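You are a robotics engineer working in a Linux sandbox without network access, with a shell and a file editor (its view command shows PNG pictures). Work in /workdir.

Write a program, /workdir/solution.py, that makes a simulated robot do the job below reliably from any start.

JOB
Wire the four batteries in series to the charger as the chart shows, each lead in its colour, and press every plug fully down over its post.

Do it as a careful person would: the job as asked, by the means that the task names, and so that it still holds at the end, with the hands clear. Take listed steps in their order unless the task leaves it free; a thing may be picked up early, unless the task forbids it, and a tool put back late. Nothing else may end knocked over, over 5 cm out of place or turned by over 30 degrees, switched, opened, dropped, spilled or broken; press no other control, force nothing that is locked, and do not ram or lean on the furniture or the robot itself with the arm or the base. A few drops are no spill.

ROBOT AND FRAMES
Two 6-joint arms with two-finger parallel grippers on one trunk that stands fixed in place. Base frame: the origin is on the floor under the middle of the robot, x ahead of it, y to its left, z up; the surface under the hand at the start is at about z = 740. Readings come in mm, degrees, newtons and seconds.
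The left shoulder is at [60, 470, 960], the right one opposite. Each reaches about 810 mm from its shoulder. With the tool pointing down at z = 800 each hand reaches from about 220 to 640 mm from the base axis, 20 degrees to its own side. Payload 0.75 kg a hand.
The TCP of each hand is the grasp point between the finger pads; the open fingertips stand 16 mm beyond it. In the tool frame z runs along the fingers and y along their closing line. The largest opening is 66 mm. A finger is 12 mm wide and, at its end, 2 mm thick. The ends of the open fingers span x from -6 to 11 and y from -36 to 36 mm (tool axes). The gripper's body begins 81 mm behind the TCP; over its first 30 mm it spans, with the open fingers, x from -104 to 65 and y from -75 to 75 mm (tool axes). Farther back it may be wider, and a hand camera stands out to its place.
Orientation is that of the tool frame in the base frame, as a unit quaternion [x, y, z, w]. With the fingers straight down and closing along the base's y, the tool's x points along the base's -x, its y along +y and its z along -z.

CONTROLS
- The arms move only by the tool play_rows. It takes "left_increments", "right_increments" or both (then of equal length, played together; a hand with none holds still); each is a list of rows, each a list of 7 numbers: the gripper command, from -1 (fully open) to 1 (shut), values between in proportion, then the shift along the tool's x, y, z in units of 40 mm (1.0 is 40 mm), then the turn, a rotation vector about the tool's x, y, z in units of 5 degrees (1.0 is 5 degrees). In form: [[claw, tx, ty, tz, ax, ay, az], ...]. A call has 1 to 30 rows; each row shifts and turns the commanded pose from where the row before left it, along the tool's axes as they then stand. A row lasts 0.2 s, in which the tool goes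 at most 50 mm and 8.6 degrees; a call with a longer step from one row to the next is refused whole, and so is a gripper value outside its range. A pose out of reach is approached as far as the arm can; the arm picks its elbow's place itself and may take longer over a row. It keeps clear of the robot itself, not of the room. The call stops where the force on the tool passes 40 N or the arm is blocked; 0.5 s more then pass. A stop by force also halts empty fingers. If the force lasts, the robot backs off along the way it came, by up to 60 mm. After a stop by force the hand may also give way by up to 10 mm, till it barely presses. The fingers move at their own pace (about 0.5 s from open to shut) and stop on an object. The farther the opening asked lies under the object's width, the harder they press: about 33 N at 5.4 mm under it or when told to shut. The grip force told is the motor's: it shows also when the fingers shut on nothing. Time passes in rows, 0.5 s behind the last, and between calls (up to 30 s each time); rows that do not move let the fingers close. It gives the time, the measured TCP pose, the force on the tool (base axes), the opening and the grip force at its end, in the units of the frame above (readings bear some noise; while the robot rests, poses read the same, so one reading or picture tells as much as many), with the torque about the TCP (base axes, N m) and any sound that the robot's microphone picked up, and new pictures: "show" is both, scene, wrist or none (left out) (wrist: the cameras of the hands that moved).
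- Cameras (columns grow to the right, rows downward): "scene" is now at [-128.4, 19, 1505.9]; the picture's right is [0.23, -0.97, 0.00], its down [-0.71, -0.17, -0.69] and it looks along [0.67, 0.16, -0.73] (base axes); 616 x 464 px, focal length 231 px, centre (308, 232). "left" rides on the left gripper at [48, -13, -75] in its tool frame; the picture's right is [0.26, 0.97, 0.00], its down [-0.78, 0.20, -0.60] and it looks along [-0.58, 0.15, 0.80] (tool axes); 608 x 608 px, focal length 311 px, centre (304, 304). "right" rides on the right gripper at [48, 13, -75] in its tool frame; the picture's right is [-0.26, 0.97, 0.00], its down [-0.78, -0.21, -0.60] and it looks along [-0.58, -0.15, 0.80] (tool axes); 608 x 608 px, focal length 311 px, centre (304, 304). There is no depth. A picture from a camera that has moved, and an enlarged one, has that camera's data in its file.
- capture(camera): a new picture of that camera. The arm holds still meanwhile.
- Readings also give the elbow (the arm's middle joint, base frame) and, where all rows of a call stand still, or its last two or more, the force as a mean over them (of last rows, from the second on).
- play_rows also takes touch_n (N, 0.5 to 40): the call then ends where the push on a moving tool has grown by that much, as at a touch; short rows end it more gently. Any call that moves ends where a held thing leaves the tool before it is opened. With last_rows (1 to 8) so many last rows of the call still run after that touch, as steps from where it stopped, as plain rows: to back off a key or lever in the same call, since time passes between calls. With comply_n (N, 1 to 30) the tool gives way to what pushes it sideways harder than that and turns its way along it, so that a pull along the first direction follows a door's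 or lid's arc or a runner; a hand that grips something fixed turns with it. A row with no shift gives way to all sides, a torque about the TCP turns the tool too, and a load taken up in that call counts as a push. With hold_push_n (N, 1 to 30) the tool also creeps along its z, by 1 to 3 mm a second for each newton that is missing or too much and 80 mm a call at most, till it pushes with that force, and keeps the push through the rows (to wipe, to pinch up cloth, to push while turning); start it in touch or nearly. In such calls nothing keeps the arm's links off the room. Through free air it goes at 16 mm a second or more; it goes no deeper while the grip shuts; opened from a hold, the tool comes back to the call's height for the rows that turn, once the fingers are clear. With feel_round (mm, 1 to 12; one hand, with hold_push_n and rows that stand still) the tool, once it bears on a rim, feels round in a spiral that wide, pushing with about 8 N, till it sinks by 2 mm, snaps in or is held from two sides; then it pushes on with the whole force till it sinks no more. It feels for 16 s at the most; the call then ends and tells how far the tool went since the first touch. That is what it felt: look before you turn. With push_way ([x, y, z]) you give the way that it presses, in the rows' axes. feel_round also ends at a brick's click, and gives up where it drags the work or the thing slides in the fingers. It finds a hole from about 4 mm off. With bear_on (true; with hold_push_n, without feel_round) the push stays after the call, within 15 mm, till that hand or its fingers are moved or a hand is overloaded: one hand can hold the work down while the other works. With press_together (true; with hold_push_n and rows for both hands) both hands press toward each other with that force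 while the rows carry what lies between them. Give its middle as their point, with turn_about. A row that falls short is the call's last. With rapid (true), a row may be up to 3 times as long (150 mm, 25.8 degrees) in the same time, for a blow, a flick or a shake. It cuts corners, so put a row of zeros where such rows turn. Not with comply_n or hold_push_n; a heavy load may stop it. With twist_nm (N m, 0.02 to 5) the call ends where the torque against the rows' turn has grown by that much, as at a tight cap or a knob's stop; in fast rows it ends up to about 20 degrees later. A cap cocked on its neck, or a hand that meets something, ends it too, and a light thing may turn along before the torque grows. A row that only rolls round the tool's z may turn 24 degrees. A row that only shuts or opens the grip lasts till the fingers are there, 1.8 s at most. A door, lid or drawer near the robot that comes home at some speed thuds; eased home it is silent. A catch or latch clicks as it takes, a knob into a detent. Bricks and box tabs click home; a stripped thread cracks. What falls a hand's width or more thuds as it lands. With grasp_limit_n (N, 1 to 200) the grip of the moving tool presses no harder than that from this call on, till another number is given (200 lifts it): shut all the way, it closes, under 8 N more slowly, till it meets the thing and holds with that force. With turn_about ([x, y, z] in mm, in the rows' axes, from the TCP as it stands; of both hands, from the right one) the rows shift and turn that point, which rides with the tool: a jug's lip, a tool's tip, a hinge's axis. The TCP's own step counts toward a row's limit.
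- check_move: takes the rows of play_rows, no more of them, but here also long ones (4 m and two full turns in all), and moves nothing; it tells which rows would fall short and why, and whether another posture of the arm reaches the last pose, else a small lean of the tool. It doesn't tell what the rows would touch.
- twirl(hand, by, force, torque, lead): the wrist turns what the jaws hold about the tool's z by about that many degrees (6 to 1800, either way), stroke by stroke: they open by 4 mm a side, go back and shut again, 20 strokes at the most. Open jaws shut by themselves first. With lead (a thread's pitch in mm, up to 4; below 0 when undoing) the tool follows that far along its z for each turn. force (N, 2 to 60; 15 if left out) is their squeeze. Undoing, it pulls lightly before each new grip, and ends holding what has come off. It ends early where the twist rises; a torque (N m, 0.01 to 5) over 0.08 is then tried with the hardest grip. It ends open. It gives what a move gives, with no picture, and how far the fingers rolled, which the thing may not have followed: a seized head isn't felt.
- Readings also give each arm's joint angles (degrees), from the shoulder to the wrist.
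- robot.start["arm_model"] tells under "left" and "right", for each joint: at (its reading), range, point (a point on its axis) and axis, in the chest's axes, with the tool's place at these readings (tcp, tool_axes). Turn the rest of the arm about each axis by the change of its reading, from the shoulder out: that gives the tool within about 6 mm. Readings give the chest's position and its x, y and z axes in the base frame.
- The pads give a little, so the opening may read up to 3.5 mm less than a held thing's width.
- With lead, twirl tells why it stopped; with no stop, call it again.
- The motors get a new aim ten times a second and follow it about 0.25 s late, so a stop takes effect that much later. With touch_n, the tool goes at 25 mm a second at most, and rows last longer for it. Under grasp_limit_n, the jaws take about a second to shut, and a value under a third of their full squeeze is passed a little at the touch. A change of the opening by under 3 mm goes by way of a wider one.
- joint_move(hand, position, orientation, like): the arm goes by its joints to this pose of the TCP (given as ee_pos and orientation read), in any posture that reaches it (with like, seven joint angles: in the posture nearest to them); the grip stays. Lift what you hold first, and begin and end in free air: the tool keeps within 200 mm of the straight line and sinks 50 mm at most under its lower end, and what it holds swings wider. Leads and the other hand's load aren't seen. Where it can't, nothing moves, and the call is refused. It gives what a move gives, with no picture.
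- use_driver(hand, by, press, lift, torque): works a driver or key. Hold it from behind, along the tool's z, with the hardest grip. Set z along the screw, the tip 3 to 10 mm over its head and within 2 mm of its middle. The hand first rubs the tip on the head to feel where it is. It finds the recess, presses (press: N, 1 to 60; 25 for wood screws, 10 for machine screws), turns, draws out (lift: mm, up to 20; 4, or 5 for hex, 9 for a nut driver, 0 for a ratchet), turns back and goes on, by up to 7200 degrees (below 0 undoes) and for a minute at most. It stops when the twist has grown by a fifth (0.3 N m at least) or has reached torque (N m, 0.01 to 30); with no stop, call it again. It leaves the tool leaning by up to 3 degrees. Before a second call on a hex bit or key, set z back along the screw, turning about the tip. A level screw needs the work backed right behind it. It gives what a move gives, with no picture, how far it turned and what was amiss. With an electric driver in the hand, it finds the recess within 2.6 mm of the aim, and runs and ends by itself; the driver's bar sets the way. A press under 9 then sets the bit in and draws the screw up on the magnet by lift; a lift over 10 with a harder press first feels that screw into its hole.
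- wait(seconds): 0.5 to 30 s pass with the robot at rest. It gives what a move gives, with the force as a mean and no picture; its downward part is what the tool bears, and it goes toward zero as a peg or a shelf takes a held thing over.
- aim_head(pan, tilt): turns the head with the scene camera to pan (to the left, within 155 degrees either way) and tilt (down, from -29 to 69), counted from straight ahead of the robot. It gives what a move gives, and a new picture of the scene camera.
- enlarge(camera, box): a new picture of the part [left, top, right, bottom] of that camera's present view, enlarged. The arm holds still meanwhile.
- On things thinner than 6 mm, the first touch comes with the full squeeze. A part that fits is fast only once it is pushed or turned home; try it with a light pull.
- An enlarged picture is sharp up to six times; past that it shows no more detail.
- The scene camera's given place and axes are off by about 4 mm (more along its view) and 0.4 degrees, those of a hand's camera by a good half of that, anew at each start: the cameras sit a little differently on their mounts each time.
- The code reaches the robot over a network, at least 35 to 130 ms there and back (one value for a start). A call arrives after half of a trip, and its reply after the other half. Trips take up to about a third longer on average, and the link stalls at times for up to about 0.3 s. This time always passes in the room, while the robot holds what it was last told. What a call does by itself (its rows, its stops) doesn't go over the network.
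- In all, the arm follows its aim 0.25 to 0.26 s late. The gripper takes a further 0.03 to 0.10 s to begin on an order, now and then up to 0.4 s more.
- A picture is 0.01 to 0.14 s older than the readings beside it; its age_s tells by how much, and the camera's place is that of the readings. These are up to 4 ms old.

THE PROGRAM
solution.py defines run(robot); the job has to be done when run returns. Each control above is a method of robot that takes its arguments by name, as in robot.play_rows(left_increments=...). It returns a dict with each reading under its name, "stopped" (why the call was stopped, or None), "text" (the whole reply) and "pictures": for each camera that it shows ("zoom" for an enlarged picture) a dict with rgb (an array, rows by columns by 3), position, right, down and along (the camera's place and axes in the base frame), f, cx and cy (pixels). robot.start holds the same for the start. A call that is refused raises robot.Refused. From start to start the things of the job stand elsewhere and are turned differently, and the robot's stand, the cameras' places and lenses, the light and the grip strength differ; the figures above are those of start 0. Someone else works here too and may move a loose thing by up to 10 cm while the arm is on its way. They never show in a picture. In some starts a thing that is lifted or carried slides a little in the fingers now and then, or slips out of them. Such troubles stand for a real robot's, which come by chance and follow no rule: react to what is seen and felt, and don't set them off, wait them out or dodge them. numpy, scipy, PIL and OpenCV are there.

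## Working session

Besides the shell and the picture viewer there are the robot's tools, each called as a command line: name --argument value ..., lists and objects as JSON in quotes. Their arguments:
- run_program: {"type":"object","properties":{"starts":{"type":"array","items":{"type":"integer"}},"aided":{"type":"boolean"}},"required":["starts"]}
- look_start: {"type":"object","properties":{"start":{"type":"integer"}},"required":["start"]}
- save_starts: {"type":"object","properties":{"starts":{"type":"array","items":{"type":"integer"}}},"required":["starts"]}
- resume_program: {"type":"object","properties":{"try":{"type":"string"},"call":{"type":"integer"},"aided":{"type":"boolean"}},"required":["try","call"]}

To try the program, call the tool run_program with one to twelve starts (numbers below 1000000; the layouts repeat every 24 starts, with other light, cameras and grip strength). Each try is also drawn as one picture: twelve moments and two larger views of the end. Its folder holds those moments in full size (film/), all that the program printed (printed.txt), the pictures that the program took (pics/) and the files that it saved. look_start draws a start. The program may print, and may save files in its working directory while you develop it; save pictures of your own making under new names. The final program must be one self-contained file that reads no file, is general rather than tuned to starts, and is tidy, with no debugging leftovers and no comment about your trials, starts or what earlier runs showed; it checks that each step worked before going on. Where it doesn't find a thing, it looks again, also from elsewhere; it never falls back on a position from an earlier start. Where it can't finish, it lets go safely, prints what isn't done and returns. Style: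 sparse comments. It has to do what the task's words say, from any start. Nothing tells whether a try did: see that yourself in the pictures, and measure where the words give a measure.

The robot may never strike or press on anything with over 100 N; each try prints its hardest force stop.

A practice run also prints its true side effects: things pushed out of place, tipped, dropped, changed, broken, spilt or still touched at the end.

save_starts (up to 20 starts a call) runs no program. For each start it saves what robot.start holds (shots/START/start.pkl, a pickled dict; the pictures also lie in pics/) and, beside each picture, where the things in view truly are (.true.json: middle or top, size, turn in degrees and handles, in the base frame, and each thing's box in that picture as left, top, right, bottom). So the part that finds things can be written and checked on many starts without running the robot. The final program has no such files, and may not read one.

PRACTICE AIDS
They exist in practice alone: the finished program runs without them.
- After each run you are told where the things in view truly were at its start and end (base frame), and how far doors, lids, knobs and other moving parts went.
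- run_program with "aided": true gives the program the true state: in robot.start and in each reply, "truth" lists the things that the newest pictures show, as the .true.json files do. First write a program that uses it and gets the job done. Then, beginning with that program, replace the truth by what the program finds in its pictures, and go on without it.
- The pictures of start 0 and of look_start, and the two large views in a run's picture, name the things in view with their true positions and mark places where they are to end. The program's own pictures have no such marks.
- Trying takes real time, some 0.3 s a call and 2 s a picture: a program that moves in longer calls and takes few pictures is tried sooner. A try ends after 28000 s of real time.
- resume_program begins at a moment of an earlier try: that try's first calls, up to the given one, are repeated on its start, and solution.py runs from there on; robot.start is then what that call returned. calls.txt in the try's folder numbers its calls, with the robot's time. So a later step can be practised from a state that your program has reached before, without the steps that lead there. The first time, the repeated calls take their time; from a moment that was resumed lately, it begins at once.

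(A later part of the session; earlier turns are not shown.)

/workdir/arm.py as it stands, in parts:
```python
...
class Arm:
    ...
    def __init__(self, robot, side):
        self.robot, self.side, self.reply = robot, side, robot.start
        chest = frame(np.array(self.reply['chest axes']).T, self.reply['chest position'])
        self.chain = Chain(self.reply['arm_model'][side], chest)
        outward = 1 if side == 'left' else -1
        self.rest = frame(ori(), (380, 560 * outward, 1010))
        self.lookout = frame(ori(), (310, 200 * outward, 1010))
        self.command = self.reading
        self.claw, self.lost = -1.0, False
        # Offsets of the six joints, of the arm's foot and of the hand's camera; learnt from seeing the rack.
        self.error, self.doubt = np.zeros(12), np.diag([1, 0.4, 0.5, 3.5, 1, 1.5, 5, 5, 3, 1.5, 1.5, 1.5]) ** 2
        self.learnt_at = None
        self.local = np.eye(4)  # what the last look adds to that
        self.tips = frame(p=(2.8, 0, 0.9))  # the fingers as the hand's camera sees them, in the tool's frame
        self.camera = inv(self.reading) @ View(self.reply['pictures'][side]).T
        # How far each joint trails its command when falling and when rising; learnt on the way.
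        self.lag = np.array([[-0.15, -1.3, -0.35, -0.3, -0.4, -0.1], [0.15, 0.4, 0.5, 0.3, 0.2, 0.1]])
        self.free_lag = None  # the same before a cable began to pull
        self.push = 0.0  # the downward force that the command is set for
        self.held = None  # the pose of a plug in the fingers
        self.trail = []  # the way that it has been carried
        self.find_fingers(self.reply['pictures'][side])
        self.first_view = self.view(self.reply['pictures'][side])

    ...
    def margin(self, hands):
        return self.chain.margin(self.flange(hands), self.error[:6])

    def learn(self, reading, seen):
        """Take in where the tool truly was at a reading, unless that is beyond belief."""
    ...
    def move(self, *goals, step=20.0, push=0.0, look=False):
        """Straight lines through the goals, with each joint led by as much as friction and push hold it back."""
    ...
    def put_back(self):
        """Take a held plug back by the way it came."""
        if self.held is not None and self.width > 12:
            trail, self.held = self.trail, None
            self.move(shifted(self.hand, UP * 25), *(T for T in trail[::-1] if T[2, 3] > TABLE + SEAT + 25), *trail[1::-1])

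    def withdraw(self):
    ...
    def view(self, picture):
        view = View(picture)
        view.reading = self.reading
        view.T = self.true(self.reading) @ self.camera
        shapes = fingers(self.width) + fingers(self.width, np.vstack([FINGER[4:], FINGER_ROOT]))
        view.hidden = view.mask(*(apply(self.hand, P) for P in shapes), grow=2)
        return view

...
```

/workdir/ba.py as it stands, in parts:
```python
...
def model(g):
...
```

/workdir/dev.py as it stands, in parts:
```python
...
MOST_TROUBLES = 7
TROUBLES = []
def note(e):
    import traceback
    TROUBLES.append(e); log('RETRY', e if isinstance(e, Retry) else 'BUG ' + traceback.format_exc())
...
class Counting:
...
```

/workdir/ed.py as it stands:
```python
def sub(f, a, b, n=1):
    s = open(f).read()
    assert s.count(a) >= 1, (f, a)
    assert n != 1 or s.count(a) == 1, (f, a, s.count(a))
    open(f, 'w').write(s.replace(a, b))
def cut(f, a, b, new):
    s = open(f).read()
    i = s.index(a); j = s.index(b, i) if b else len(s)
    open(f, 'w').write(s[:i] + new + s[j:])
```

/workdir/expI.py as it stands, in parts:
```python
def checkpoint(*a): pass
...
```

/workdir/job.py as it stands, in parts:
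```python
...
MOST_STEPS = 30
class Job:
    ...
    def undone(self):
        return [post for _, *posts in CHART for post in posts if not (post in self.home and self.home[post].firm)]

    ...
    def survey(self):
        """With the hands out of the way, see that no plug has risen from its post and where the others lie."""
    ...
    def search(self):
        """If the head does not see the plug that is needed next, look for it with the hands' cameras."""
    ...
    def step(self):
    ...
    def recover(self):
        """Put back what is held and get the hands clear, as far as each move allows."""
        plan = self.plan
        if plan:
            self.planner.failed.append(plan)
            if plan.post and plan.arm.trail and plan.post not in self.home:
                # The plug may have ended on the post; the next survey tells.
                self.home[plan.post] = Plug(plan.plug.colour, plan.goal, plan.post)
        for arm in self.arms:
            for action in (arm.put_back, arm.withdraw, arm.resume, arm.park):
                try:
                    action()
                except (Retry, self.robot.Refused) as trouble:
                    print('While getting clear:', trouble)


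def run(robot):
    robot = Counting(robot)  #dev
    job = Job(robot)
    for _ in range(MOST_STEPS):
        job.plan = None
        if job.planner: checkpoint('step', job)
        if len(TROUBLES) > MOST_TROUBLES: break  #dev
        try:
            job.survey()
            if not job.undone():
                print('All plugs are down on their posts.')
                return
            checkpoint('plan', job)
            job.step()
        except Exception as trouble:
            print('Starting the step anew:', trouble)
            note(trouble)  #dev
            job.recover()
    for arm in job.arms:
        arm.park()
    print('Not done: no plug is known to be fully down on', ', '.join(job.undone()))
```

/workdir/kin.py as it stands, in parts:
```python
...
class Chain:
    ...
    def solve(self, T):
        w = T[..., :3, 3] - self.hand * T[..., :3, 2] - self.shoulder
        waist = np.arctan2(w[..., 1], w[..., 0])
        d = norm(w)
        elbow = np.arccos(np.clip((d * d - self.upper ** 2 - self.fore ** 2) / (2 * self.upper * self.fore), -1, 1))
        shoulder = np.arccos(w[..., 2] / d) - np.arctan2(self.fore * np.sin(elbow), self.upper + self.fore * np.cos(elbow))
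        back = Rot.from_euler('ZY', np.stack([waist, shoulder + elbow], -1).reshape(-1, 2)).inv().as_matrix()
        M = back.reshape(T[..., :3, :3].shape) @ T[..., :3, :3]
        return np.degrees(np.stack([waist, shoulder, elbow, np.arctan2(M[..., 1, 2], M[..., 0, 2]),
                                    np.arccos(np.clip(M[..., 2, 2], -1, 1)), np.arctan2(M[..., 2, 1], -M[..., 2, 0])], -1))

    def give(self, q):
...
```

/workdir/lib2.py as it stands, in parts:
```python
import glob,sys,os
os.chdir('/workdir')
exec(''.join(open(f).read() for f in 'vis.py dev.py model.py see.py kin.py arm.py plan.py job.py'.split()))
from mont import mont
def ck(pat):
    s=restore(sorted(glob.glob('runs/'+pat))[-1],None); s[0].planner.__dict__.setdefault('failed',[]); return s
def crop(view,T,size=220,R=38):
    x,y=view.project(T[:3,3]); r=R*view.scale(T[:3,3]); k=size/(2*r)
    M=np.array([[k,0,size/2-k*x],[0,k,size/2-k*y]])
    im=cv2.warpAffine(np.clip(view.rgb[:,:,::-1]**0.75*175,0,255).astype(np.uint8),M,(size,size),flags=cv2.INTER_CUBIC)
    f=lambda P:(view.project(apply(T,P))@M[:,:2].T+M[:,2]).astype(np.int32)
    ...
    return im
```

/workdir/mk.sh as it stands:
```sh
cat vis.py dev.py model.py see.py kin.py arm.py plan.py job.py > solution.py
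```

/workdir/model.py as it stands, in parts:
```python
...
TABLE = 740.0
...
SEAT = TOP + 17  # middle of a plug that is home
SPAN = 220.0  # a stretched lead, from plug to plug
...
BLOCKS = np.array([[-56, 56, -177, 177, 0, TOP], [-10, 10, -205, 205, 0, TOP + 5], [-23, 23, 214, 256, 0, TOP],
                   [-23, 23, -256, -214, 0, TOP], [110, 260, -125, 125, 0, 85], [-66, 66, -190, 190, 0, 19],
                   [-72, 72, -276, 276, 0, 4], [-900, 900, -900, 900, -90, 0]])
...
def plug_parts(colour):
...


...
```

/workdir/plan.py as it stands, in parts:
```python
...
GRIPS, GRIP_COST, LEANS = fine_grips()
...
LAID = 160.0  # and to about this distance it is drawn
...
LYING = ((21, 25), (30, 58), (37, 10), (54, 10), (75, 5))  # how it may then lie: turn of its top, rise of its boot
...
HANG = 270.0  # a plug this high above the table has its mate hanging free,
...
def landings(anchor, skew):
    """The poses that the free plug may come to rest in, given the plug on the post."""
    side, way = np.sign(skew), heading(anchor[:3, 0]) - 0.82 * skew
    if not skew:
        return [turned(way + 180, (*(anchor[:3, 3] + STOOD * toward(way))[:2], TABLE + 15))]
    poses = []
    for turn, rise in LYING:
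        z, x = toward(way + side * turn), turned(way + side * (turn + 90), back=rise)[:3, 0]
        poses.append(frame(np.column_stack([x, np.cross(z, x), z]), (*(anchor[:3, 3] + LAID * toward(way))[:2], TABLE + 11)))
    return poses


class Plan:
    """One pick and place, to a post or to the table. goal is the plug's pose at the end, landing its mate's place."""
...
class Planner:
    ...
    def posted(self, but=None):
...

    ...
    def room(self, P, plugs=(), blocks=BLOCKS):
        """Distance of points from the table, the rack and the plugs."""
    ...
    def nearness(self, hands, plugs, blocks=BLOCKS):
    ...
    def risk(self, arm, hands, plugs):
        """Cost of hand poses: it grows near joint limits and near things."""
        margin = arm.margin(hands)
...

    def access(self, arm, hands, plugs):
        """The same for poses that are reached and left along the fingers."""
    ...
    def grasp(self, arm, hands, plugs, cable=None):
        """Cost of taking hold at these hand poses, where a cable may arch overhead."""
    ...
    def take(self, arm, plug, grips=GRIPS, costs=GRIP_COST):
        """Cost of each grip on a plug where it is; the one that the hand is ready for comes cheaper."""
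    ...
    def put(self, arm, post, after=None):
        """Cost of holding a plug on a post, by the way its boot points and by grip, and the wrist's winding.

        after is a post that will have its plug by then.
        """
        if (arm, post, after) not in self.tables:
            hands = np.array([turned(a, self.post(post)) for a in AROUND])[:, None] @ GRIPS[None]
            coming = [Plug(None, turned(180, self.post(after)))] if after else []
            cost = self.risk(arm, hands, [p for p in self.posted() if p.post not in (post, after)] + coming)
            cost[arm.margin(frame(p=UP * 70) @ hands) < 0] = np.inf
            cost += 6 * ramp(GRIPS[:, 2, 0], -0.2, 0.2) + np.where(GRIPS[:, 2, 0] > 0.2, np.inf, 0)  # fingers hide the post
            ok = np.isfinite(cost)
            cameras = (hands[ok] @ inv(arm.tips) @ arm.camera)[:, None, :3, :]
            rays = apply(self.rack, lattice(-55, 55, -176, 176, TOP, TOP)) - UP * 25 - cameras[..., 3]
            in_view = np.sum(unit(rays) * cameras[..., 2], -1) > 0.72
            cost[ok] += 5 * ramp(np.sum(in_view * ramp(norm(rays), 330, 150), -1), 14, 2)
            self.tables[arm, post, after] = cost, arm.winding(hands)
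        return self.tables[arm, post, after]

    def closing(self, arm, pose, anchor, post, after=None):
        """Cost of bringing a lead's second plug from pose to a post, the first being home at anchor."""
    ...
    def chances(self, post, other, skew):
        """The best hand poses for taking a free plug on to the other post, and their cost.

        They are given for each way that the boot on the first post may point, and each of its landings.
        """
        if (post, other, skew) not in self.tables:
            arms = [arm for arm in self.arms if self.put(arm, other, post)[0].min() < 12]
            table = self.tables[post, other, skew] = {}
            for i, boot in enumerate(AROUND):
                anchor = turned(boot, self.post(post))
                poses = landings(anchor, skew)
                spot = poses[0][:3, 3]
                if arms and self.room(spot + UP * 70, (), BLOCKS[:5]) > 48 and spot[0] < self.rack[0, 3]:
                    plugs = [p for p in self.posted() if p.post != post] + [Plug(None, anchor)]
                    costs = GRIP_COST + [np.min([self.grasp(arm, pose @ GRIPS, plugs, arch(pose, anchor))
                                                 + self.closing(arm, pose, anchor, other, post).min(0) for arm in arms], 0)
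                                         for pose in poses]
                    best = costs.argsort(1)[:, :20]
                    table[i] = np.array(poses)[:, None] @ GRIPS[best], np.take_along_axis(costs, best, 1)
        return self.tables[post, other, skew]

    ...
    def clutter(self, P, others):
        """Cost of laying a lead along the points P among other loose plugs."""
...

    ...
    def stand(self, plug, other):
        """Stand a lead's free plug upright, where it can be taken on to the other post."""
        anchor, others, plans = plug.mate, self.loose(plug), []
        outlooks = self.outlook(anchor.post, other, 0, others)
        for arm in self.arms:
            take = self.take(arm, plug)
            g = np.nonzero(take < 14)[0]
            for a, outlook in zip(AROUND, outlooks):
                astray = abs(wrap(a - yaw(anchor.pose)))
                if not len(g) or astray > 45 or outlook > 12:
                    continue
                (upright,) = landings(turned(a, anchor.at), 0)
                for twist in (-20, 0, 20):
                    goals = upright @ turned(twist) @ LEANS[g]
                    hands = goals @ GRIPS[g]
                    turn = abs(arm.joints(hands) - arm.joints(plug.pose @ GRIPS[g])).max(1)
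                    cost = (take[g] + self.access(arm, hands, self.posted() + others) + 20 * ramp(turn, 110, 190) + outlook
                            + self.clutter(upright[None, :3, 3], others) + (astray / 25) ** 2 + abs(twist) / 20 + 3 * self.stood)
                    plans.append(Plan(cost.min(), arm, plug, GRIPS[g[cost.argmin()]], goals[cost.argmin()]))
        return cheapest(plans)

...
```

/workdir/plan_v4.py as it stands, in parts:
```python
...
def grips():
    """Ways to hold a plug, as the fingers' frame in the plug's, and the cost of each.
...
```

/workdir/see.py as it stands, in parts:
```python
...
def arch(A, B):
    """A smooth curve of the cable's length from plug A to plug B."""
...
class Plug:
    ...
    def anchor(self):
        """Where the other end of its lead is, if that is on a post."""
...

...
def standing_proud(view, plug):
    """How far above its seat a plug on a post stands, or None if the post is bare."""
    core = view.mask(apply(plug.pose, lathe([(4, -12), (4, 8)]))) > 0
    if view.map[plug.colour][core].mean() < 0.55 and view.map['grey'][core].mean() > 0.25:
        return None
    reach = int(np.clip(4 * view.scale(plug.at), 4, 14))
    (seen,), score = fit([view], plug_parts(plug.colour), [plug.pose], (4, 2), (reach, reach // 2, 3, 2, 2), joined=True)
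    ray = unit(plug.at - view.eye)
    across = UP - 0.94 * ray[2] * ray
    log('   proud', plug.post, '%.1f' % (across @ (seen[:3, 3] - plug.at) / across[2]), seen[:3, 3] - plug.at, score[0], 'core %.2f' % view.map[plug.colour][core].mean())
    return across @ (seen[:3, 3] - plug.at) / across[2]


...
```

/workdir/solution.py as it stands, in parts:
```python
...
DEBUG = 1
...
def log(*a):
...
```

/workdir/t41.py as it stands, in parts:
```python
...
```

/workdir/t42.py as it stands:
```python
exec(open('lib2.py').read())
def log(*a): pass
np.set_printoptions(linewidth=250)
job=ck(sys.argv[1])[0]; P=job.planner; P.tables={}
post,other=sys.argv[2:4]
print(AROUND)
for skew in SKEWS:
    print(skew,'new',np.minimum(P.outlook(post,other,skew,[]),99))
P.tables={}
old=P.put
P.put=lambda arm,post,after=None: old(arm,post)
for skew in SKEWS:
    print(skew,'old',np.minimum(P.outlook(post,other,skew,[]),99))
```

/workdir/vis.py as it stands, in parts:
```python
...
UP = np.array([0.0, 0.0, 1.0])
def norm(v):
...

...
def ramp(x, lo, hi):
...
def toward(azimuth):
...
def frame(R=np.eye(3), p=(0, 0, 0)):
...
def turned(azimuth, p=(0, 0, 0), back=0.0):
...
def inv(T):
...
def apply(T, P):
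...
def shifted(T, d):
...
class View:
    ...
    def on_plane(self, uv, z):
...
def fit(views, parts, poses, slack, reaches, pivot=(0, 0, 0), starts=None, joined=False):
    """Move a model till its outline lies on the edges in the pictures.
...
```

```bash
cd /workdir && python3 - <<'E'
from ed import *
sub('plan.py','''            coming = [Plug(None, turned(180, self.post(after)))] if after else []
            cost = self.risk(arm, hands, [p for p in self.posted() if p.post not in (post, after)] + coming)
''','''            cost = self.risk(arm, hands, [p for p in self.posted() if p.post not in (post, after)])
            if after:
                ok = np.isfinite(cost)
                cost[ok] += np.maximum(self.nearness(hands[ok], [Plug(None, turned(180, self.post(after)))], BLOCKS[:0]) - 2.5, 0)
''')
E
python3 t42.py '048_start42/ck_0366_plan*' 'charger +' '1 +' | grep new;python3 t42.py '048_start42/ck_0138_plan*' '2 -' '3 +' | grep new
(python3 t41.py '048_start2*' '048_start71' '043_start2[47]' > a.txt &) ; python3 t41.py 048_start42 '043_start293' '043_start[46]*' > b.txt; sleep 45; cat a.txt b.txt | grep '2 -\|3 +\|charger +\|1 +\|FAIL\|\['
```

```text
-45 new [ 6.2  6.4 99.  99.  99.  99.  99.  99.  99.  99.  99.  99.  99.  99.  99.  99.  99.  99.  99.  99.  99.  99.  99.  99.  11.  10.2 14.5 15.3 15.3 15.3 15.3 15.3 14.9 11.3  9.4  7.5]
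45 new [11.   8.   6.9  6.8  6.8  7.1  8.2 10.3 13.1 99.  99.  99.  99.  99.  99.  99.  99.  99.  99.  99.  99.  99.  99.  99.  99.  99.  99.  99.  99.  99.  99.   9.7 10.  11.8 13.3 12.9]
-45 new [14.4 15.  15.2 15.3 99.  99.  99.  99.  99.  99.  99.  99.  99.  99.  99.  99.  99.  99.  99.  99.  99.  99.  99.  99.  99.  99.  15.3 15.3 15.3 15.3 15.3 15.3 15.2 15.  15.  14.4]
45 new [15.3 15.3 15.3 15.  14.6 13.8 12.5 10.8  9.6 10.7 14.7 99.  99.  99.  99.  99.  99.  99.  99.  99.  99.  99.  99.  99.  99.  99.  99.  99.  99.  99.  99.  99.  99.  15.3 15.3 15.3]
048_start25 142  5s r 2 - boot -100 lay -145 cost 9.1 az 160 tilt 35  | WAS r 2 - boot -180 lay -135 cost 8.8 az -150 tilt 35
048_start25 177  4s r [369. -45. 758.] boot 30  cost 10.2 az 100 tilt 50  | WAS l 3 + boot -160  cost 5.8 az 100 tilt 55
048_start25 304  6s l charger + boot -180 lay -135 cost 6.7 az 160 tilt 25  | WAS l charger + boot -180 lay -135 cost 6.5 az 160 tilt 25
048_start25 334  1s l 1 + boot -180  cost 5.1 az 90 tilt 50  | WAS l 1 + boot -180  cost 4.2 az 90 tilt 50
048_start71 6 13s r [ 420. -400.  756.] boot 90 lay 90 cost 3.4 az 40 tilt 30  | WAS r [ 420. -400.  756.] boot 90 lay 90 cost 3.4 az 40 tilt 30
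048_start71 197  4s l 2 - boot -100 lay -145 cost 9.7 az 20 tilt 45  | WAS l 2 - boot -100 lay -145 cost 9.7 az 20 tilt 45
048_start71 231  1s r 3 + boot -170  cost 6.6 az -120 tilt 50  | WAS r 3 + boot -170  cost 6.6 az -120 tilt 50
048_start71 262  2s l [370. 200. 756.] boot 70 lay 70 cost 3.3 az -60 tilt 30  | WAS l [370. 200. 756.] boot 70 lay 70 cost 3.3 az -60 tilt 30
048_start71 356  6s l charger + boot -180 lay -135 cost 6.7 az 160 tilt 30  | WAS l charger + boot -180 lay -135 cost 5.9 az 160 tilt 30
048_start71 390  1s l 1 + boot 160  cost 4.8 az 110 tilt 50  | WAS l 1 + boot 170  cost 3.8 az 110 tilt 50
043_start24 6 14s r 4 - boot -80 lay -125 cost 4.8 az 180 tilt 30  | WAS r [ 345. -250.  756.] boot -90 lay -90 cost 5.8 az 70 tilt 30
043_start24 25 15s r [ 420. -300.  759.] boot -86 lay -90 cost 14.3 az 42 tilt 90  | WAS r [ 420.  -300.   759.4] boot -86 lay -90 cost 14.3 az 42 tilt 90
043_start24 272  5s r 2 - boot -100 lay -145 cost 9.1 az 170 tilt 40  | WAS r 2 - boot -100 lay -145 cost 9.1 az 170 tilt 40
043_start24 304  1s r 3 + boot 150  cost 5.5 az -150 tilt 50  | WAS r 3 + boot 150  cost 5.5 az -150 tilt 50
043_start24 406  5s l charger + boot -180 lay -135 cost 6.5 az 160 tilt 25  | WAS l charger + boot -180 lay -135 cost 6.3 az 160 tilt 25
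043_start24 438  1s l 1 + boot 170  cost 4.7 az 100 tilt 50  | WAS l 1 + boot 170  cost 3.8 az 100 tilt 50
043_start24 451  9s l charger + boot -170 lay 145 cost 8.5 az 150 tilt 25  | WAS l 1 + boot 170  cost 16.6 az 90 tilt 65
043_start27 6 15s r [ 345. -350.  756.] boot 90 lay 90 cost 11.2 az 60 tilt 30  | WAS r [ 345. -350.  756.] boot 90 lay 90 cost 11.2 az 60 tilt 30
043_start27 178  5s r 2 - boot -110 lay -155 cost 11.2 az 170 tilt 40  | WAS l 2 - boot 170 lay -145 cost 8.8 az 170 tilt 40
043_start27 211  4s r [347.   5. 759.] boot 10  cost 11.5 az 90 tilt 65  | WAS l 3 + boot -150  cost 7.9 az 90 tilt 60
043_start27 229  6s r [347.   5. 759.] boot -10  cost 11.0 az 150 tilt 55  | WAS l 3 + boot 150  cost 7.7 az 150 tilt 55
048_start42 138  5s l 2 - boot -100 lay -145 cost 12.8 az 70 tilt 30  | WAS r 2 - boot -180 lay -135 cost 10.2 az -150 tilt 35
048_start42 174  4s r [368. -46. 759.] boot 30  cost 12.2 az 100 tilt 65  | WAS l 3 + boot -160  cost 7.2 az 100 tilt 60
048_start42 191  4s l [368. -46. 759.] boot 50  cost 15.1 az 170 tilt 55  | WAS l 3 + boot 160  cost 7.2 az 170 tilt 55
048_start42 205  4s l [368. -46. 759.] boot 50  cost 16.5 az 170 tilt 55  | WAS l 3 + boot 160  cost 8.7 az 170 tilt 55
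048_start42 219  4s r [368. -46. 759.] boot 10  cost 12.7 az 160 tilt 55  | WAS r [368.5 -45.5 758.9] boot 10  cost 12.7 az 160 tilt 55
048_start42 237  5s r [368. -46. 759.] boot 10  cost 13.2 az 160 tilt 55  | WAS r [368.5 -45.5 758.9] boot 10  cost 13.2 az 160 tilt 55
048_start42 254  5s r [356. -18. 759.] boot -0  cost 19.5 az 150 tilt 55  | WAS l 3 + boot -180  cost 14.4 az 150 tilt 60
048_start42 366  5s l charger + boot -180 lay -135 cost 6.5 az 160 tilt 25  | WAS l charger + boot -180 lay -135 cost 5.7 az 160 tilt 25
048_start42 408  1s l 1 + boot -180  cost 4.9 az 90 tilt 50  | WAS l 1 + boot -170  cost 4.0 az 90 tilt 50
043_start293 6 15s r [ 345. -450.  756.] boot 70 lay 70 cost 1.0 az 180 tilt 30  | WAS r [ 345. -450.  756.] boot 70 lay 70 cost 1.0 az 180 tilt 30
043_start293 163  5s l 2 - boot -100 lay -145 cost 11.2 az 70 tilt 30  | WAS l 2 - boot -100 lay -145 cost 11.2 az 70 tilt 30
043_start293 192  1s r 3 + boot 150  cost 5.8 az -130 tilt 50  | WAS r 3 + boot 150  cost 5.8 az -130 tilt 50
043_start293 290  6s l charger + boot -180 lay -135 cost 6.5 az 160 tilt 25  | WAS l charger + boot -180 lay -135 cost 5.8 az 160 tilt 25
043_start293 321  1s l 1 + boot -180  cost 4.8 az 90 tilt 50  | WAS l 1 + boot -180  cost 4.0 az 90 tilt 50
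043_start41 6 11s l [445. 350. 756.] boot -110 lay -110 cost 0.8 az -0 tilt 35  | WAS l [445. 350. 756.] boot -110 lay -110 cost 0.8 az -0 tilt 35
043_start41 155  5s l 2 - boot -100 lay -145 cost 8.6 az 30 tilt 20  | WAS l 2 - boot -100 lay -145 cost 8.6 az 30 tilt 20
043_start41 186  1s r 3 + boot 130  cost 5.4 az -110 tilt 50  | WAS r 3 + boot 130  cost 5.4 az -110 tilt 50
043_start41 280  6s l charger + boot -180 lay -135 cost 6.7 az 160 tilt 25  | WAS l charger + boot -180 lay -135 cost 6.2 az 160 tilt 25
043_start41 312  1s l 1 + boot -170  cost 5.0 az 80 tilt 50  | WAS l 1 + boot -170  cost 4.2 az 80 tilt 50
043_start67 6 12s l [345. 450. 756.] boot -70 lay -70 cost 4.5 az 130 tilt 30  | WAS l [345. 450. 756.] boot -70 lay -70 cost 4.5 az 130 tilt 30
043_start67 165  5s l 2 - boot -100 lay -145 cost 9.4 az 20 tilt 20  | WAS l 2 - boot -100 lay -145 cost 9.4 az 20 tilt 20
043_start67 195  1s r 3 + boot -180  cost 6.2 az -100 tilt 50  | WAS r 3 + boot -180  cost 6.2 az -100 tilt 50
043_start67 303  6s l charger + boot -180 lay -135 cost 6.6 az 160 tilt 25  | WAS l charger + boot -180 lay -135 cost 6.2 az 160 tilt 25
043_start67 334  1s l 1 + boot 170  cost 4.6 az 100 tilt 50  | WAS l 1 + boot 170  cost 3.9 az 100 tilt 50
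```

```bash
cd /workdir; ls shots | tr '\n' ' '; ls shots/0 shots/0/pics
```

```text
0 1 10 11 12 13 14 15 16 17 18 19 2 20 21 22 23 3 4 5 6 7 8 9 shots/0:
pics
start.pkl

shots/0/pics:
000_left.json
000_left.png
000_left.true.json
000_right.json
000_right.png
000_right.true.json
000_scene.json
000_scene.png
000_scene.true.json
```

View /workdir/start0/pics/000_scene.png

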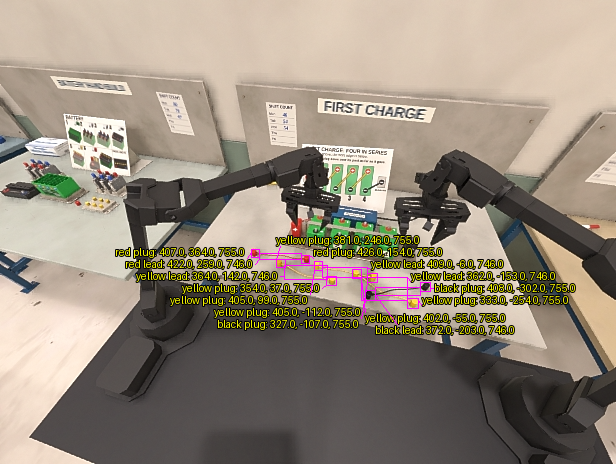

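```bash
cd /workdir && cat > fin.py <<'E'
"""Build the final solution.py from the parts, without the development lines."""
import ast, re, sys
HEAD = '''"""Wire four batteries in series to their charger.

The head's camera finds the rack and the leads, and a hand's camera guides each plug onto its post, where it is
pressed home. The bench is surveyed anew before every step, so what has moved, slipped or risen is dealt with.
"""
'''
src = ''.join(open(f).read() for f in 'vis.py model.py see.py kin.py arm.py plan.py job.py'.split())
lines = [l for l in src.split('\n') if not re.search(r'#dev|\blog\((?!sample)|checkpoint\(|DEBUG', l.replace('np.log(', ''))]
out = HEAD + '\n'.join(lines)
out = re.sub(r'\n+(# -{20,})', r'\n\n\n\1', out)
out = out.replace('as Rot\n\n\n#', 'as Rot\n\n#')
out = re.sub(r'\n{4,}', '\n\n\n', out).rstrip() + '\n'
tree = ast.parse(out)
open(sys.argv[1] if len(sys.argv) > 1 else 'solution.py', 'w').write(out)
# names defined but never used, and used but never defined
import builtins
loads, stores, attrs_l, attrs_s = set(), set(), set(), set()
for n in ast.walk(tree):
    if isinstance(n, ast.Name): (loads if isinstance(n.ctx, ast.Load) else stores).add(n.id)
    elif isinstance(n, ast.Attribute): (attrs_l if isinstance(n.ctx, ast.Load) else attrs_s).add(n.attr)
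    elif isinstance(n, (ast.FunctionDef, ast.ClassDef)): stores.add(n.name)
    elif isinstance(n, ast.arg): stores.add(n.arg)
    elif isinstance(n, ast.alias): stores.add(n.asname or n.name)
    elif isinstance(n, ast.ExceptHandler) and n.name: stores.add(n.name)
print('unused', sorted(stores - loads - attrs_l), 'attrs', sorted(attrs_s - attrs_l))
print('undefined', sorted(loads - stores - set(dir(builtins))))
for f in ast.walk(tree):
    if isinstance(f, ast.FunctionDef):
        l = {n.id for n in ast.walk(f) if isinstance(n, ast.Name) and isinstance(n.ctx, ast.Load)}
        s = {n.id for n in ast.walk(f) if isinstance(n, ast.Name) and isinstance(n.ctx, ast.Store)} | {a.arg for a in f.args.args}
        if s - l - {'_', 'self'}: print('  local', f.name, s - l - {'_', 'self'})
print(len(out.split('\n')), 'lines; long:', [i + 1 for i, l in enumerate(out.split('\n')) if len(l) > 120])
E
python3 fin.py final_try.py; grep -n 'print(\|open(' final_try.py; awk 'length>120' final_try.py
```

```text
unused ['_', '__init__'] attrs []
undefined []
  local standing_proud {'score'}
1816 lines; long: [548, 560, 609, 660, 664, 734, 767, 925, 959, 978, 1001, 1046, 1078, 1214, 1216, 1259, 1318, 1319, 1335, 1350, 1351, 1447, 1497]
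1797:                    print('While getting clear:', trouble)
1807:                print('All plugs are down on their posts.')
1811:            print('Starting the step anew:', trouble)
1815:    print('Not done: no plug is known to be fully down on', ', '.join(job.undone()))
    (seen,), score = fit([view], plug_parts(plug.colour), [plug.pose], (4, 2), (reach, reach // 2, 3, 2, 2), joined=True)
    starts += [shifted(plug.pose, 7 * UP) @ turned(a, back=15) @ turned(-a) @ frame(p=2 * UP) for a in range(0, 360, 90)]
        a.cable = b.cable = view.on_plane(a.way, TABLE + 2.5 + 9.5 * ramp(abs(np.linspace([-1], [1], len(a.way))), 0.4, 0.9))
        shoulder = np.arccos(w[..., 2] / d) - np.arctan2(self.fore * np.sin(elbow), self.upper + self.fore * np.cos(elbow))
                                    np.arccos(np.clip(M[..., 2, 2], -1, 1)), np.arctan2(M[..., 2, 1], -M[..., 2, 0])], -1))
        return frame(Rot.from_quat(self.reply[self.side + '_orientation']).as_matrix(), self.reply[self.side + '_ee_pos'])
            return np.append(seen[:3, 3] - T[:3, 3], Rot.from_matrix(seen[:3, :3] @ T[:3, :3].T).as_rotvec(degrees=True))
            self.move(shifted(self.hand, UP * 25), *(T for T in trail[::-1] if T[2, 3] > TABLE + SEAT + 25), *trail[1::-1])
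        if score[0, 0] < min(60, 25 + 0.25 * score[0, 1]) or not self.learn(view.reading, rack @ inv(seen) @ view.T @ inv(self.camera)):
    """The grips with which a plug can go onto a post, their costs, and how it leans with each when stood on the table."""
         for roll in (0, -20, 20, -90, 90, -70, 70, -115, 115) for rise in (0, -20, 20, 45) if rise < 45 or abs(roll) > 45]
        poses.append(frame(np.column_stack([x, np.cross(z, x), z]), (*(anchor[:3, 3] + LAID * toward(way))[:2], TABLE + 11)))
        way = [*np.linspace((*over, TABLE + HANG), (*over, TABLE + 205), 6), *np.linspace((*over, TABLE + 205), end, 10)]
                cost[ok] += np.maximum(self.nearness(hands[ok], [Plug(None, turned(180, self.post(after)))], BLOCKS[:0]) - 2.5, 0)
            cost += 6 * ramp(GRIPS[:, 2, 0], -0.2, 0.2) + np.where(GRIPS[:, 2, 0] > 0.2, np.inf, 0)  # fingers hide the post
                                                 + self.closing(arm, pose, anchor, other, post).min(0) for arm in arms], 0)
                    cost = (take[g] + self.access(arm, hands, self.posted() + others) + 20 * ramp(turn, 110, 190) + outlook
                            + self.clutter(upright[None, :3, 3], others) + (astray / 25) ** 2 + abs(twist) / 20 + 3 * self.stood)
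            cost = norm((line.mean(0) - near)[:2]) / 100 + 10 * ramp(self.room(line + UP * 60, (), BLOCKS[:5]).min(), 80, 40)
                    cost = cost + take[g] + self.access(arm, hands, self.posted(plug) + others) + 4 * ramp(arm.margin(high), 2, -12)
                    plans.append(Plan(cost.min(), arm, plug, grips[g[cost.argmin()]], goal, None, apply(spot, (SPAN + 40, 0, 0))))
            plug.lead = next((p.lead for p in self.plugs if p.colour == plug.colour and norm(p.at - plug.at) < 12), None)
            (pose,), ((hits, n),) = fit([view], parts, [expected], slack, (12, 8, 5, 3, 2, 2), starts=[start], joined=True)
```

```bash
cd /workdir && python3 - <<'E'
from ed import *
sub('see.py','''    (seen,), score = fit([view], plug_parts(plug.colour), [plug.pose], (4, 2), (reach, reach // 2, 3, 2, 2), joined=True)
''','''    (seen,), _ = fit([view], plug_parts(plug.colour), [plug.pose], (4, 2), (reach, reach // 2, 3, 2, 2), joined=True)
''')
sub('see.py',"seen[:3, 3] - plug.at, score[0], 'core","seen[:3, 3] - plug.at, _[0], 'core")
sub('see.py','''    starts += [shifted(plug.pose, 7 * UP) @ turned(a, back=15) @ turned(-a) @ frame(p=2 * UP) for a in range(0, 360, 90)]
''','''    starts += [shifted(plug.pose, 7 * UP) @ turned(a, back=15) @ turned(-a, 2 * UP) for a in range(0, 360, 90)]
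''')
sub('see.py','''        a.cable = b.cable = view.on_plane(a.way, TABLE + 2.5 + 9.5 * ramp(abs(np.linspace([-1], [1], len(a.way))), 0.4, 0.9))
''','''        heights = 2.5 + 9.5 * ramp(abs(np.linspace([-1], [1], len(a.way))), 0.4, 0.9)
        a.cable = b.cable = view.on_plane(a.way, TABLE + heights)
''')
sub('kin.py','''        shoulder = np.arccos(w[..., 2] / d) - np.arctan2(self.fore * np.sin(elbow), self.upper + self.fore * np.cos(elbow))
''','''        bend = np.arctan2(self.fore * np.sin(elbow), self.upper + self.fore * np.cos(elbow))
        shoulder = np.arccos(w[..., 2] / d) - bend
''')
sub('kin.py','''        return np.degrees(np.stack([waist, shoulder, elbow, np.arctan2(M[..., 1, 2], M[..., 0, 2]),
                                    np.arccos(np.clip(M[..., 2, 2], -1, 1)), np.arctan2(M[..., 2, 1], -M[..., 2, 0])], -1))
''','''        wrist = [np.arctan2(M[..., 1, 2], M[..., 0, 2]), np.arccos(np.clip(M[..., 2, 2], -1, 1)),
                 np.arctan2(M[..., 2, 1], -M[..., 2, 0])]
        return np.degrees(np.stack([waist, shoulder, elbow, *wrist], -1))
''')
sub('arm.py','''        return frame(Rot.from_quat(self.reply[self.side + '_orientation']).as_matrix(), self.reply[self.side + '_ee_pos'])
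''','''        R = Rot.from_quat(self.reply[self.side + '_orientation']).as_matrix()
        return frame(R, self.reply[self.side + '_ee_pos'])
''')
sub('arm.py','''            return np.append(seen[:3, 3] - T[:3, 3], Rot.from_matrix(seen[:3, :3] @ T[:3, :3].T).as_rotvec(degrees=True))
''','''            turn = Rot.from_matrix(seen[:3, :3] @ T[:3, :3].T).as_rotvec(degrees=True)
            return np.append(seen[:3, 3] - T[:3, 3], turn)
''')
sub('arm.py','''            trail, self.held = self.trail, None
            self.move(shifted(self.hand, UP * 25), *(T for T in trail[::-1] if T[2, 3] > TABLE + SEAT + 25), *trail[1::-1])
''','''            self.held = None
            high = [T for T in self.trail if T[2, 3] > TABLE + SEAT + 25]
            self.move(shifted(self.hand, UP * 25), *high[::-1], *self.trail[1::-1])
''')
sub('arm.py','''        if score[0, 0] < min(60, 25 + 0.25 * score[0, 1]) or not self.learn(view.reading, rack @ inv(seen) @ view.T @ inv(self.camera)):
            return False
        view.T = rack @ inv(seen) @ view.T
''','''        camera = rack @ inv(seen) @ view.T
        if score[0, 0] < min(60, 25 + 0.25 * score[0, 1]) or not self.learn(view.reading, camera @ inv(self.camera)):
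            return False
        view.T = camera
''')
sub('plan.py','''    """The grips with which a plug can go onto a post, their costs, and how it leans with each when stood on the table."""''',
'''    """The grips with which a plug can go onto a post, their costs, and how it leans with each when stood up."""''')
sub('plan.py','''         for roll in (0, -20, 20, -90, 90, -70, 70, -115, 115) for rise in (0, -20, 20, 45) if rise < 45 or abs(roll) > 45]
''','''         for roll, rise in product((0, -20, 20, -90, 90, -70, 70, -115, 115), (0, -20, 20, 45))
         if rise < 45 or abs(roll) > 45]
''')
sub('plan.py','''    poses = []
    for turn, rise in LYING:
''','''    spot, poses = (*(anchor[:3, 3] + LAID * toward(way))[:2], TABLE + 11), []
    for turn, rise in LYING:
''')
sub('plan.py','''z]), (*(anchor[:3, 3] + LAID * toward(way))[:2], TABLE + 11)))''','''z]), spot))''')
sub('plan.py','''        way = [*np.linspace((*over, TABLE + HANG), (*over, TABLE + 205), 6), *np.linspace((*over, TABLE + 205), end, 10)]
''','''        high, low = (*over, TABLE + HANG), (*over, TABLE + 205)
        way = [*np.linspace(high, low, 6), *np.linspace(low, end, 10)]
''')
sub('plan.py','''                ok = np.isfinite(cost)
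                cost[ok] += np.maximum(self.nearness(hands[ok], [Plug(None, turned(180, self.post(after)))], BLOCKS[:0]) - 2.5, 0)
''','''                ok, coming = np.isfinite(cost), Plug(None, turned(180, self.post(after)))
                cost[ok] += np.maximum(self.nearness(hands[ok], [coming], BLOCKS[:0]) - 2.5, 0)
''')
sub('plan.py','''            cost += 6 * ramp(GRIPS[:, 2, 0], -0.2, 0.2) + np.where(GRIPS[:, 2, 0] > 0.2, np.inf, 0)  # fingers hide the post
''','''            hiding = GRIPS[:, 2, 0]  # how far the fingers come between the camera and the post
            cost += 6 * ramp(hiding, -0.2, 0.2) + np.where(hiding > 0.2, np.inf, 0)
''')
sub('plan.py','''                    costs = GRIP_COST + [np.min([self.grasp(arm, pose @ GRIPS, plugs, arch(pose, anchor))
                                                 + self.closing(arm, pose, anchor, other, post).min(0) for arm in arms], 0)
                                         for pose in poses]
''','''                    costs = [[self.grasp(arm, pose @ GRIPS, plugs, arch(pose, anchor))
                              + self.closing(arm, pose, anchor, other, post).min(0) for arm in arms] for pose in poses]
                    costs = GRIP_COST + np.min(costs, 1)
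''')
sub('plan.py','''                for twist in (-20, 0, 20):
''','''                there = outlook + self.clutter(upright[None, :3, 3], others) + (astray / 25) ** 2 + 3 * self.stood
                for twist in (-20, 0, 20):
''')
sub('plan.py','''                    cost = (take[g] + self.access(arm, hands, self.posted() + others) + 20 * ramp(turn, 110, 190) + outlook
                            + self.clutter(upright[None, :3, 3], others) + (astray / 25) ** 2 + abs(twist) / 20 + 3 * self.stood)
''','''                    cost = take[g] + there + self.access(arm, hands, self.posted() + others)
                    cost += 20 * ramp(turn, 110, 190) + abs(twist) / 20
''')
sub('plan.py','''            cost = norm((line.mean(0) - near)[:2]) / 100 + 10 * ramp(self.room(line + UP * 60, (), BLOCKS[:5]).min(), 80, 40)
            spots.append((cost + 2 * self.clutter(line, others), turned(a, line[0])))
''','''            cost = norm((line.mean(0) - near)[:2]) / 100 + 2 * self.clutter(line, others)
            cost += 10 * ramp(self.room(line + UP * 60, (), BLOCKS[:5]).min(), 80, 40)
            spots.append((cost, turned(a, line[0])))
''')
sub('plan.py','''                    cost = cost + take[g] + self.access(arm, hands, self.posted(plug) + others) + 4 * ramp(arm.margin(high), 2, -12)
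                    plans.append(Plan(cost.min(), arm, plug, grips[g[cost.argmin()]], goal, None, apply(spot, (SPAN + 40, 0, 0))))
''','''                    cost = cost + take[g] + self.access(arm, hands, self.posted(plug) + others)
                    cost += 4 * ramp(arm.margin(high), 2, -12)
                    landing = apply(spot, (SPAN + 40, 0, 0))
                    plans.append(Plan(cost.min(), arm, plug, grips[g[cost.argmin()]], goal, None, landing))
''')
sub('job.py','''            plug.lead = next((p.lead for p in self.plugs if p.colour == plug.colour and norm(p.at - plug.at) < 12), None)
''','''            before = (p for p in self.plugs if p.colour == plug.colour and norm(p.at - plug.at) < 12)
            plug.lead = next((p.lead for p in before), None)
''')
sub('job.py','''            (pose,), ((hits, n),) = fit([view], parts, [expected], slack, (12, 8, 5, 3, 2, 2), starts=[start], joined=True)
''','''            (pose,), ((hits, n),) = fit([view], parts, [expected], slack, (12, 8, 5, 3, 2, 2),
                                        starts=[start], joined=True)
''')
sub('job.py','''                except (Retry, self.robot.Refused) as trouble:
''','''                except Exception as trouble:
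''')
cut('job.py','def run(robot):',None,'''def run(robot):
    robot = Counting(robot)  #dev
    job = Job(robot)
    for steps_left in range(MOST_STEPS, -1, -1):
        job.plan = None
        if job.planner: checkpoint('step', job)
        if len(TROUBLES) > MOST_TROUBLES: break  #dev
        try:
            job.survey()
            if not job.undone():
                print('All plugs are down on their posts.')
                return
            checkpoint('plan', job)
            if steps_left:
                job.step()
        except Exception as trouble:
            print('Starting the step anew:', trouble)
            note(trouble)  #dev
            job.recover()
    print('Not done: no plug is known to be fully down on', ', '.join(job.undone()))
''')
E
python3 fin.py final_try.py; python3 t41.py 043_start27 | cut -c1-170
```

```text
unused ['_', '__init__'] attrs []
undefined []
1831 lines; long: []
043_start27 6 14s r [ 345. -350.  756.] boot 90 lay 90 cost 11.2 az 60 tilt 30  | WAS r [ 345. -350.  756.] boot 90 lay 90 cost 11.2 az 60 tilt 30
043_start27 27 13s r 4 - boot -70 lay -115 cost 5.2 az 180 tilt 30  | WAS r 4 - boot -70 lay -115 cost 5.2 az 180 tilt 30
043_start27 63  2s r charger - boot -150  cost 5.8 az -160 tilt 50  | WAS r charger - boot -150  cost 5.8 az -160 tilt 50
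043_start27 94  1s r charger - boot -151  cost 0.0 az 180 tilt 30  | WAS r charger - boot -151  cost 0.0 az 180 tilt 30
043_start27 108  4s r 3 - boot -80 lay -125 cost 10.2 az 170 tilt 35  | WAS r 3 - boot -80 lay -125 cost 10.2 az 170 tilt 35
043_start27 140  1s r 4 + boot 170  cost 5.6 az -170 tilt 50  | WAS r 4 + boot 170  cost 5.6 az -170 tilt 50
043_start27 178  5s r 2 - boot -110 lay -155 cost 11.2 az 170 tilt 40  | WAS l 2 - boot 170 lay -145 cost 8.8 az 170 tilt 40
043_start27 211  4s r [347.   5. 759.] boot 10  cost 11.5 az 90 tilt 65  | WAS l 3 + boot -150  cost 7.9 az 90 tilt 60
043_start27 229  5s r [347.   5. 759.] boot -10  cost 11.0 az 150 tilt 55  | WAS l 3 + boot 150  cost 7.7 az 150 tilt 55
043_start27 261  6s r 1 - boot 160 lay -155 cost 15.9 az -100 tilt 55  | WAS r 1 - boot 160 lay -155 cost 15.9 az -100 tilt 55
043_start27 300  1s l 2 + boot 160  cost 5.6 az 120 tilt 50  | WAS l 2 + boot -180  cost 4.7 az 120 tilt 50
043_start27 315 10s l 1 - boot -170 lay -125 cost 5.1 az 150 tilt 30  | WAS l 1 - boot -170 lay -125 cost 5.1 az 150 tilt 30
043_start27 347  1s l 2 + boot -180  cost 4.4 az 100 tilt 50  | WAS l 2 + boot -170  cost 3.8 az 100 tilt 50
043_start27 378  6s l charger + boot -180 lay -135 cost 6.6 az 160 tilt 30  | WAS l charger + boot -180 lay -135 cost 6.2 az 160 tilt 30
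043_start27 409  1s l 1 + boot -180  cost 4.8 az 90 tilt 50  | WAS l 1 + boot -180  cost 4.1 az 90 tilt 50
```

```bash
cd /workdir && sh mk.sh && python3 -c "import ast;ast.parse(open('solution.py').read())"
```

```text
(no output)
```

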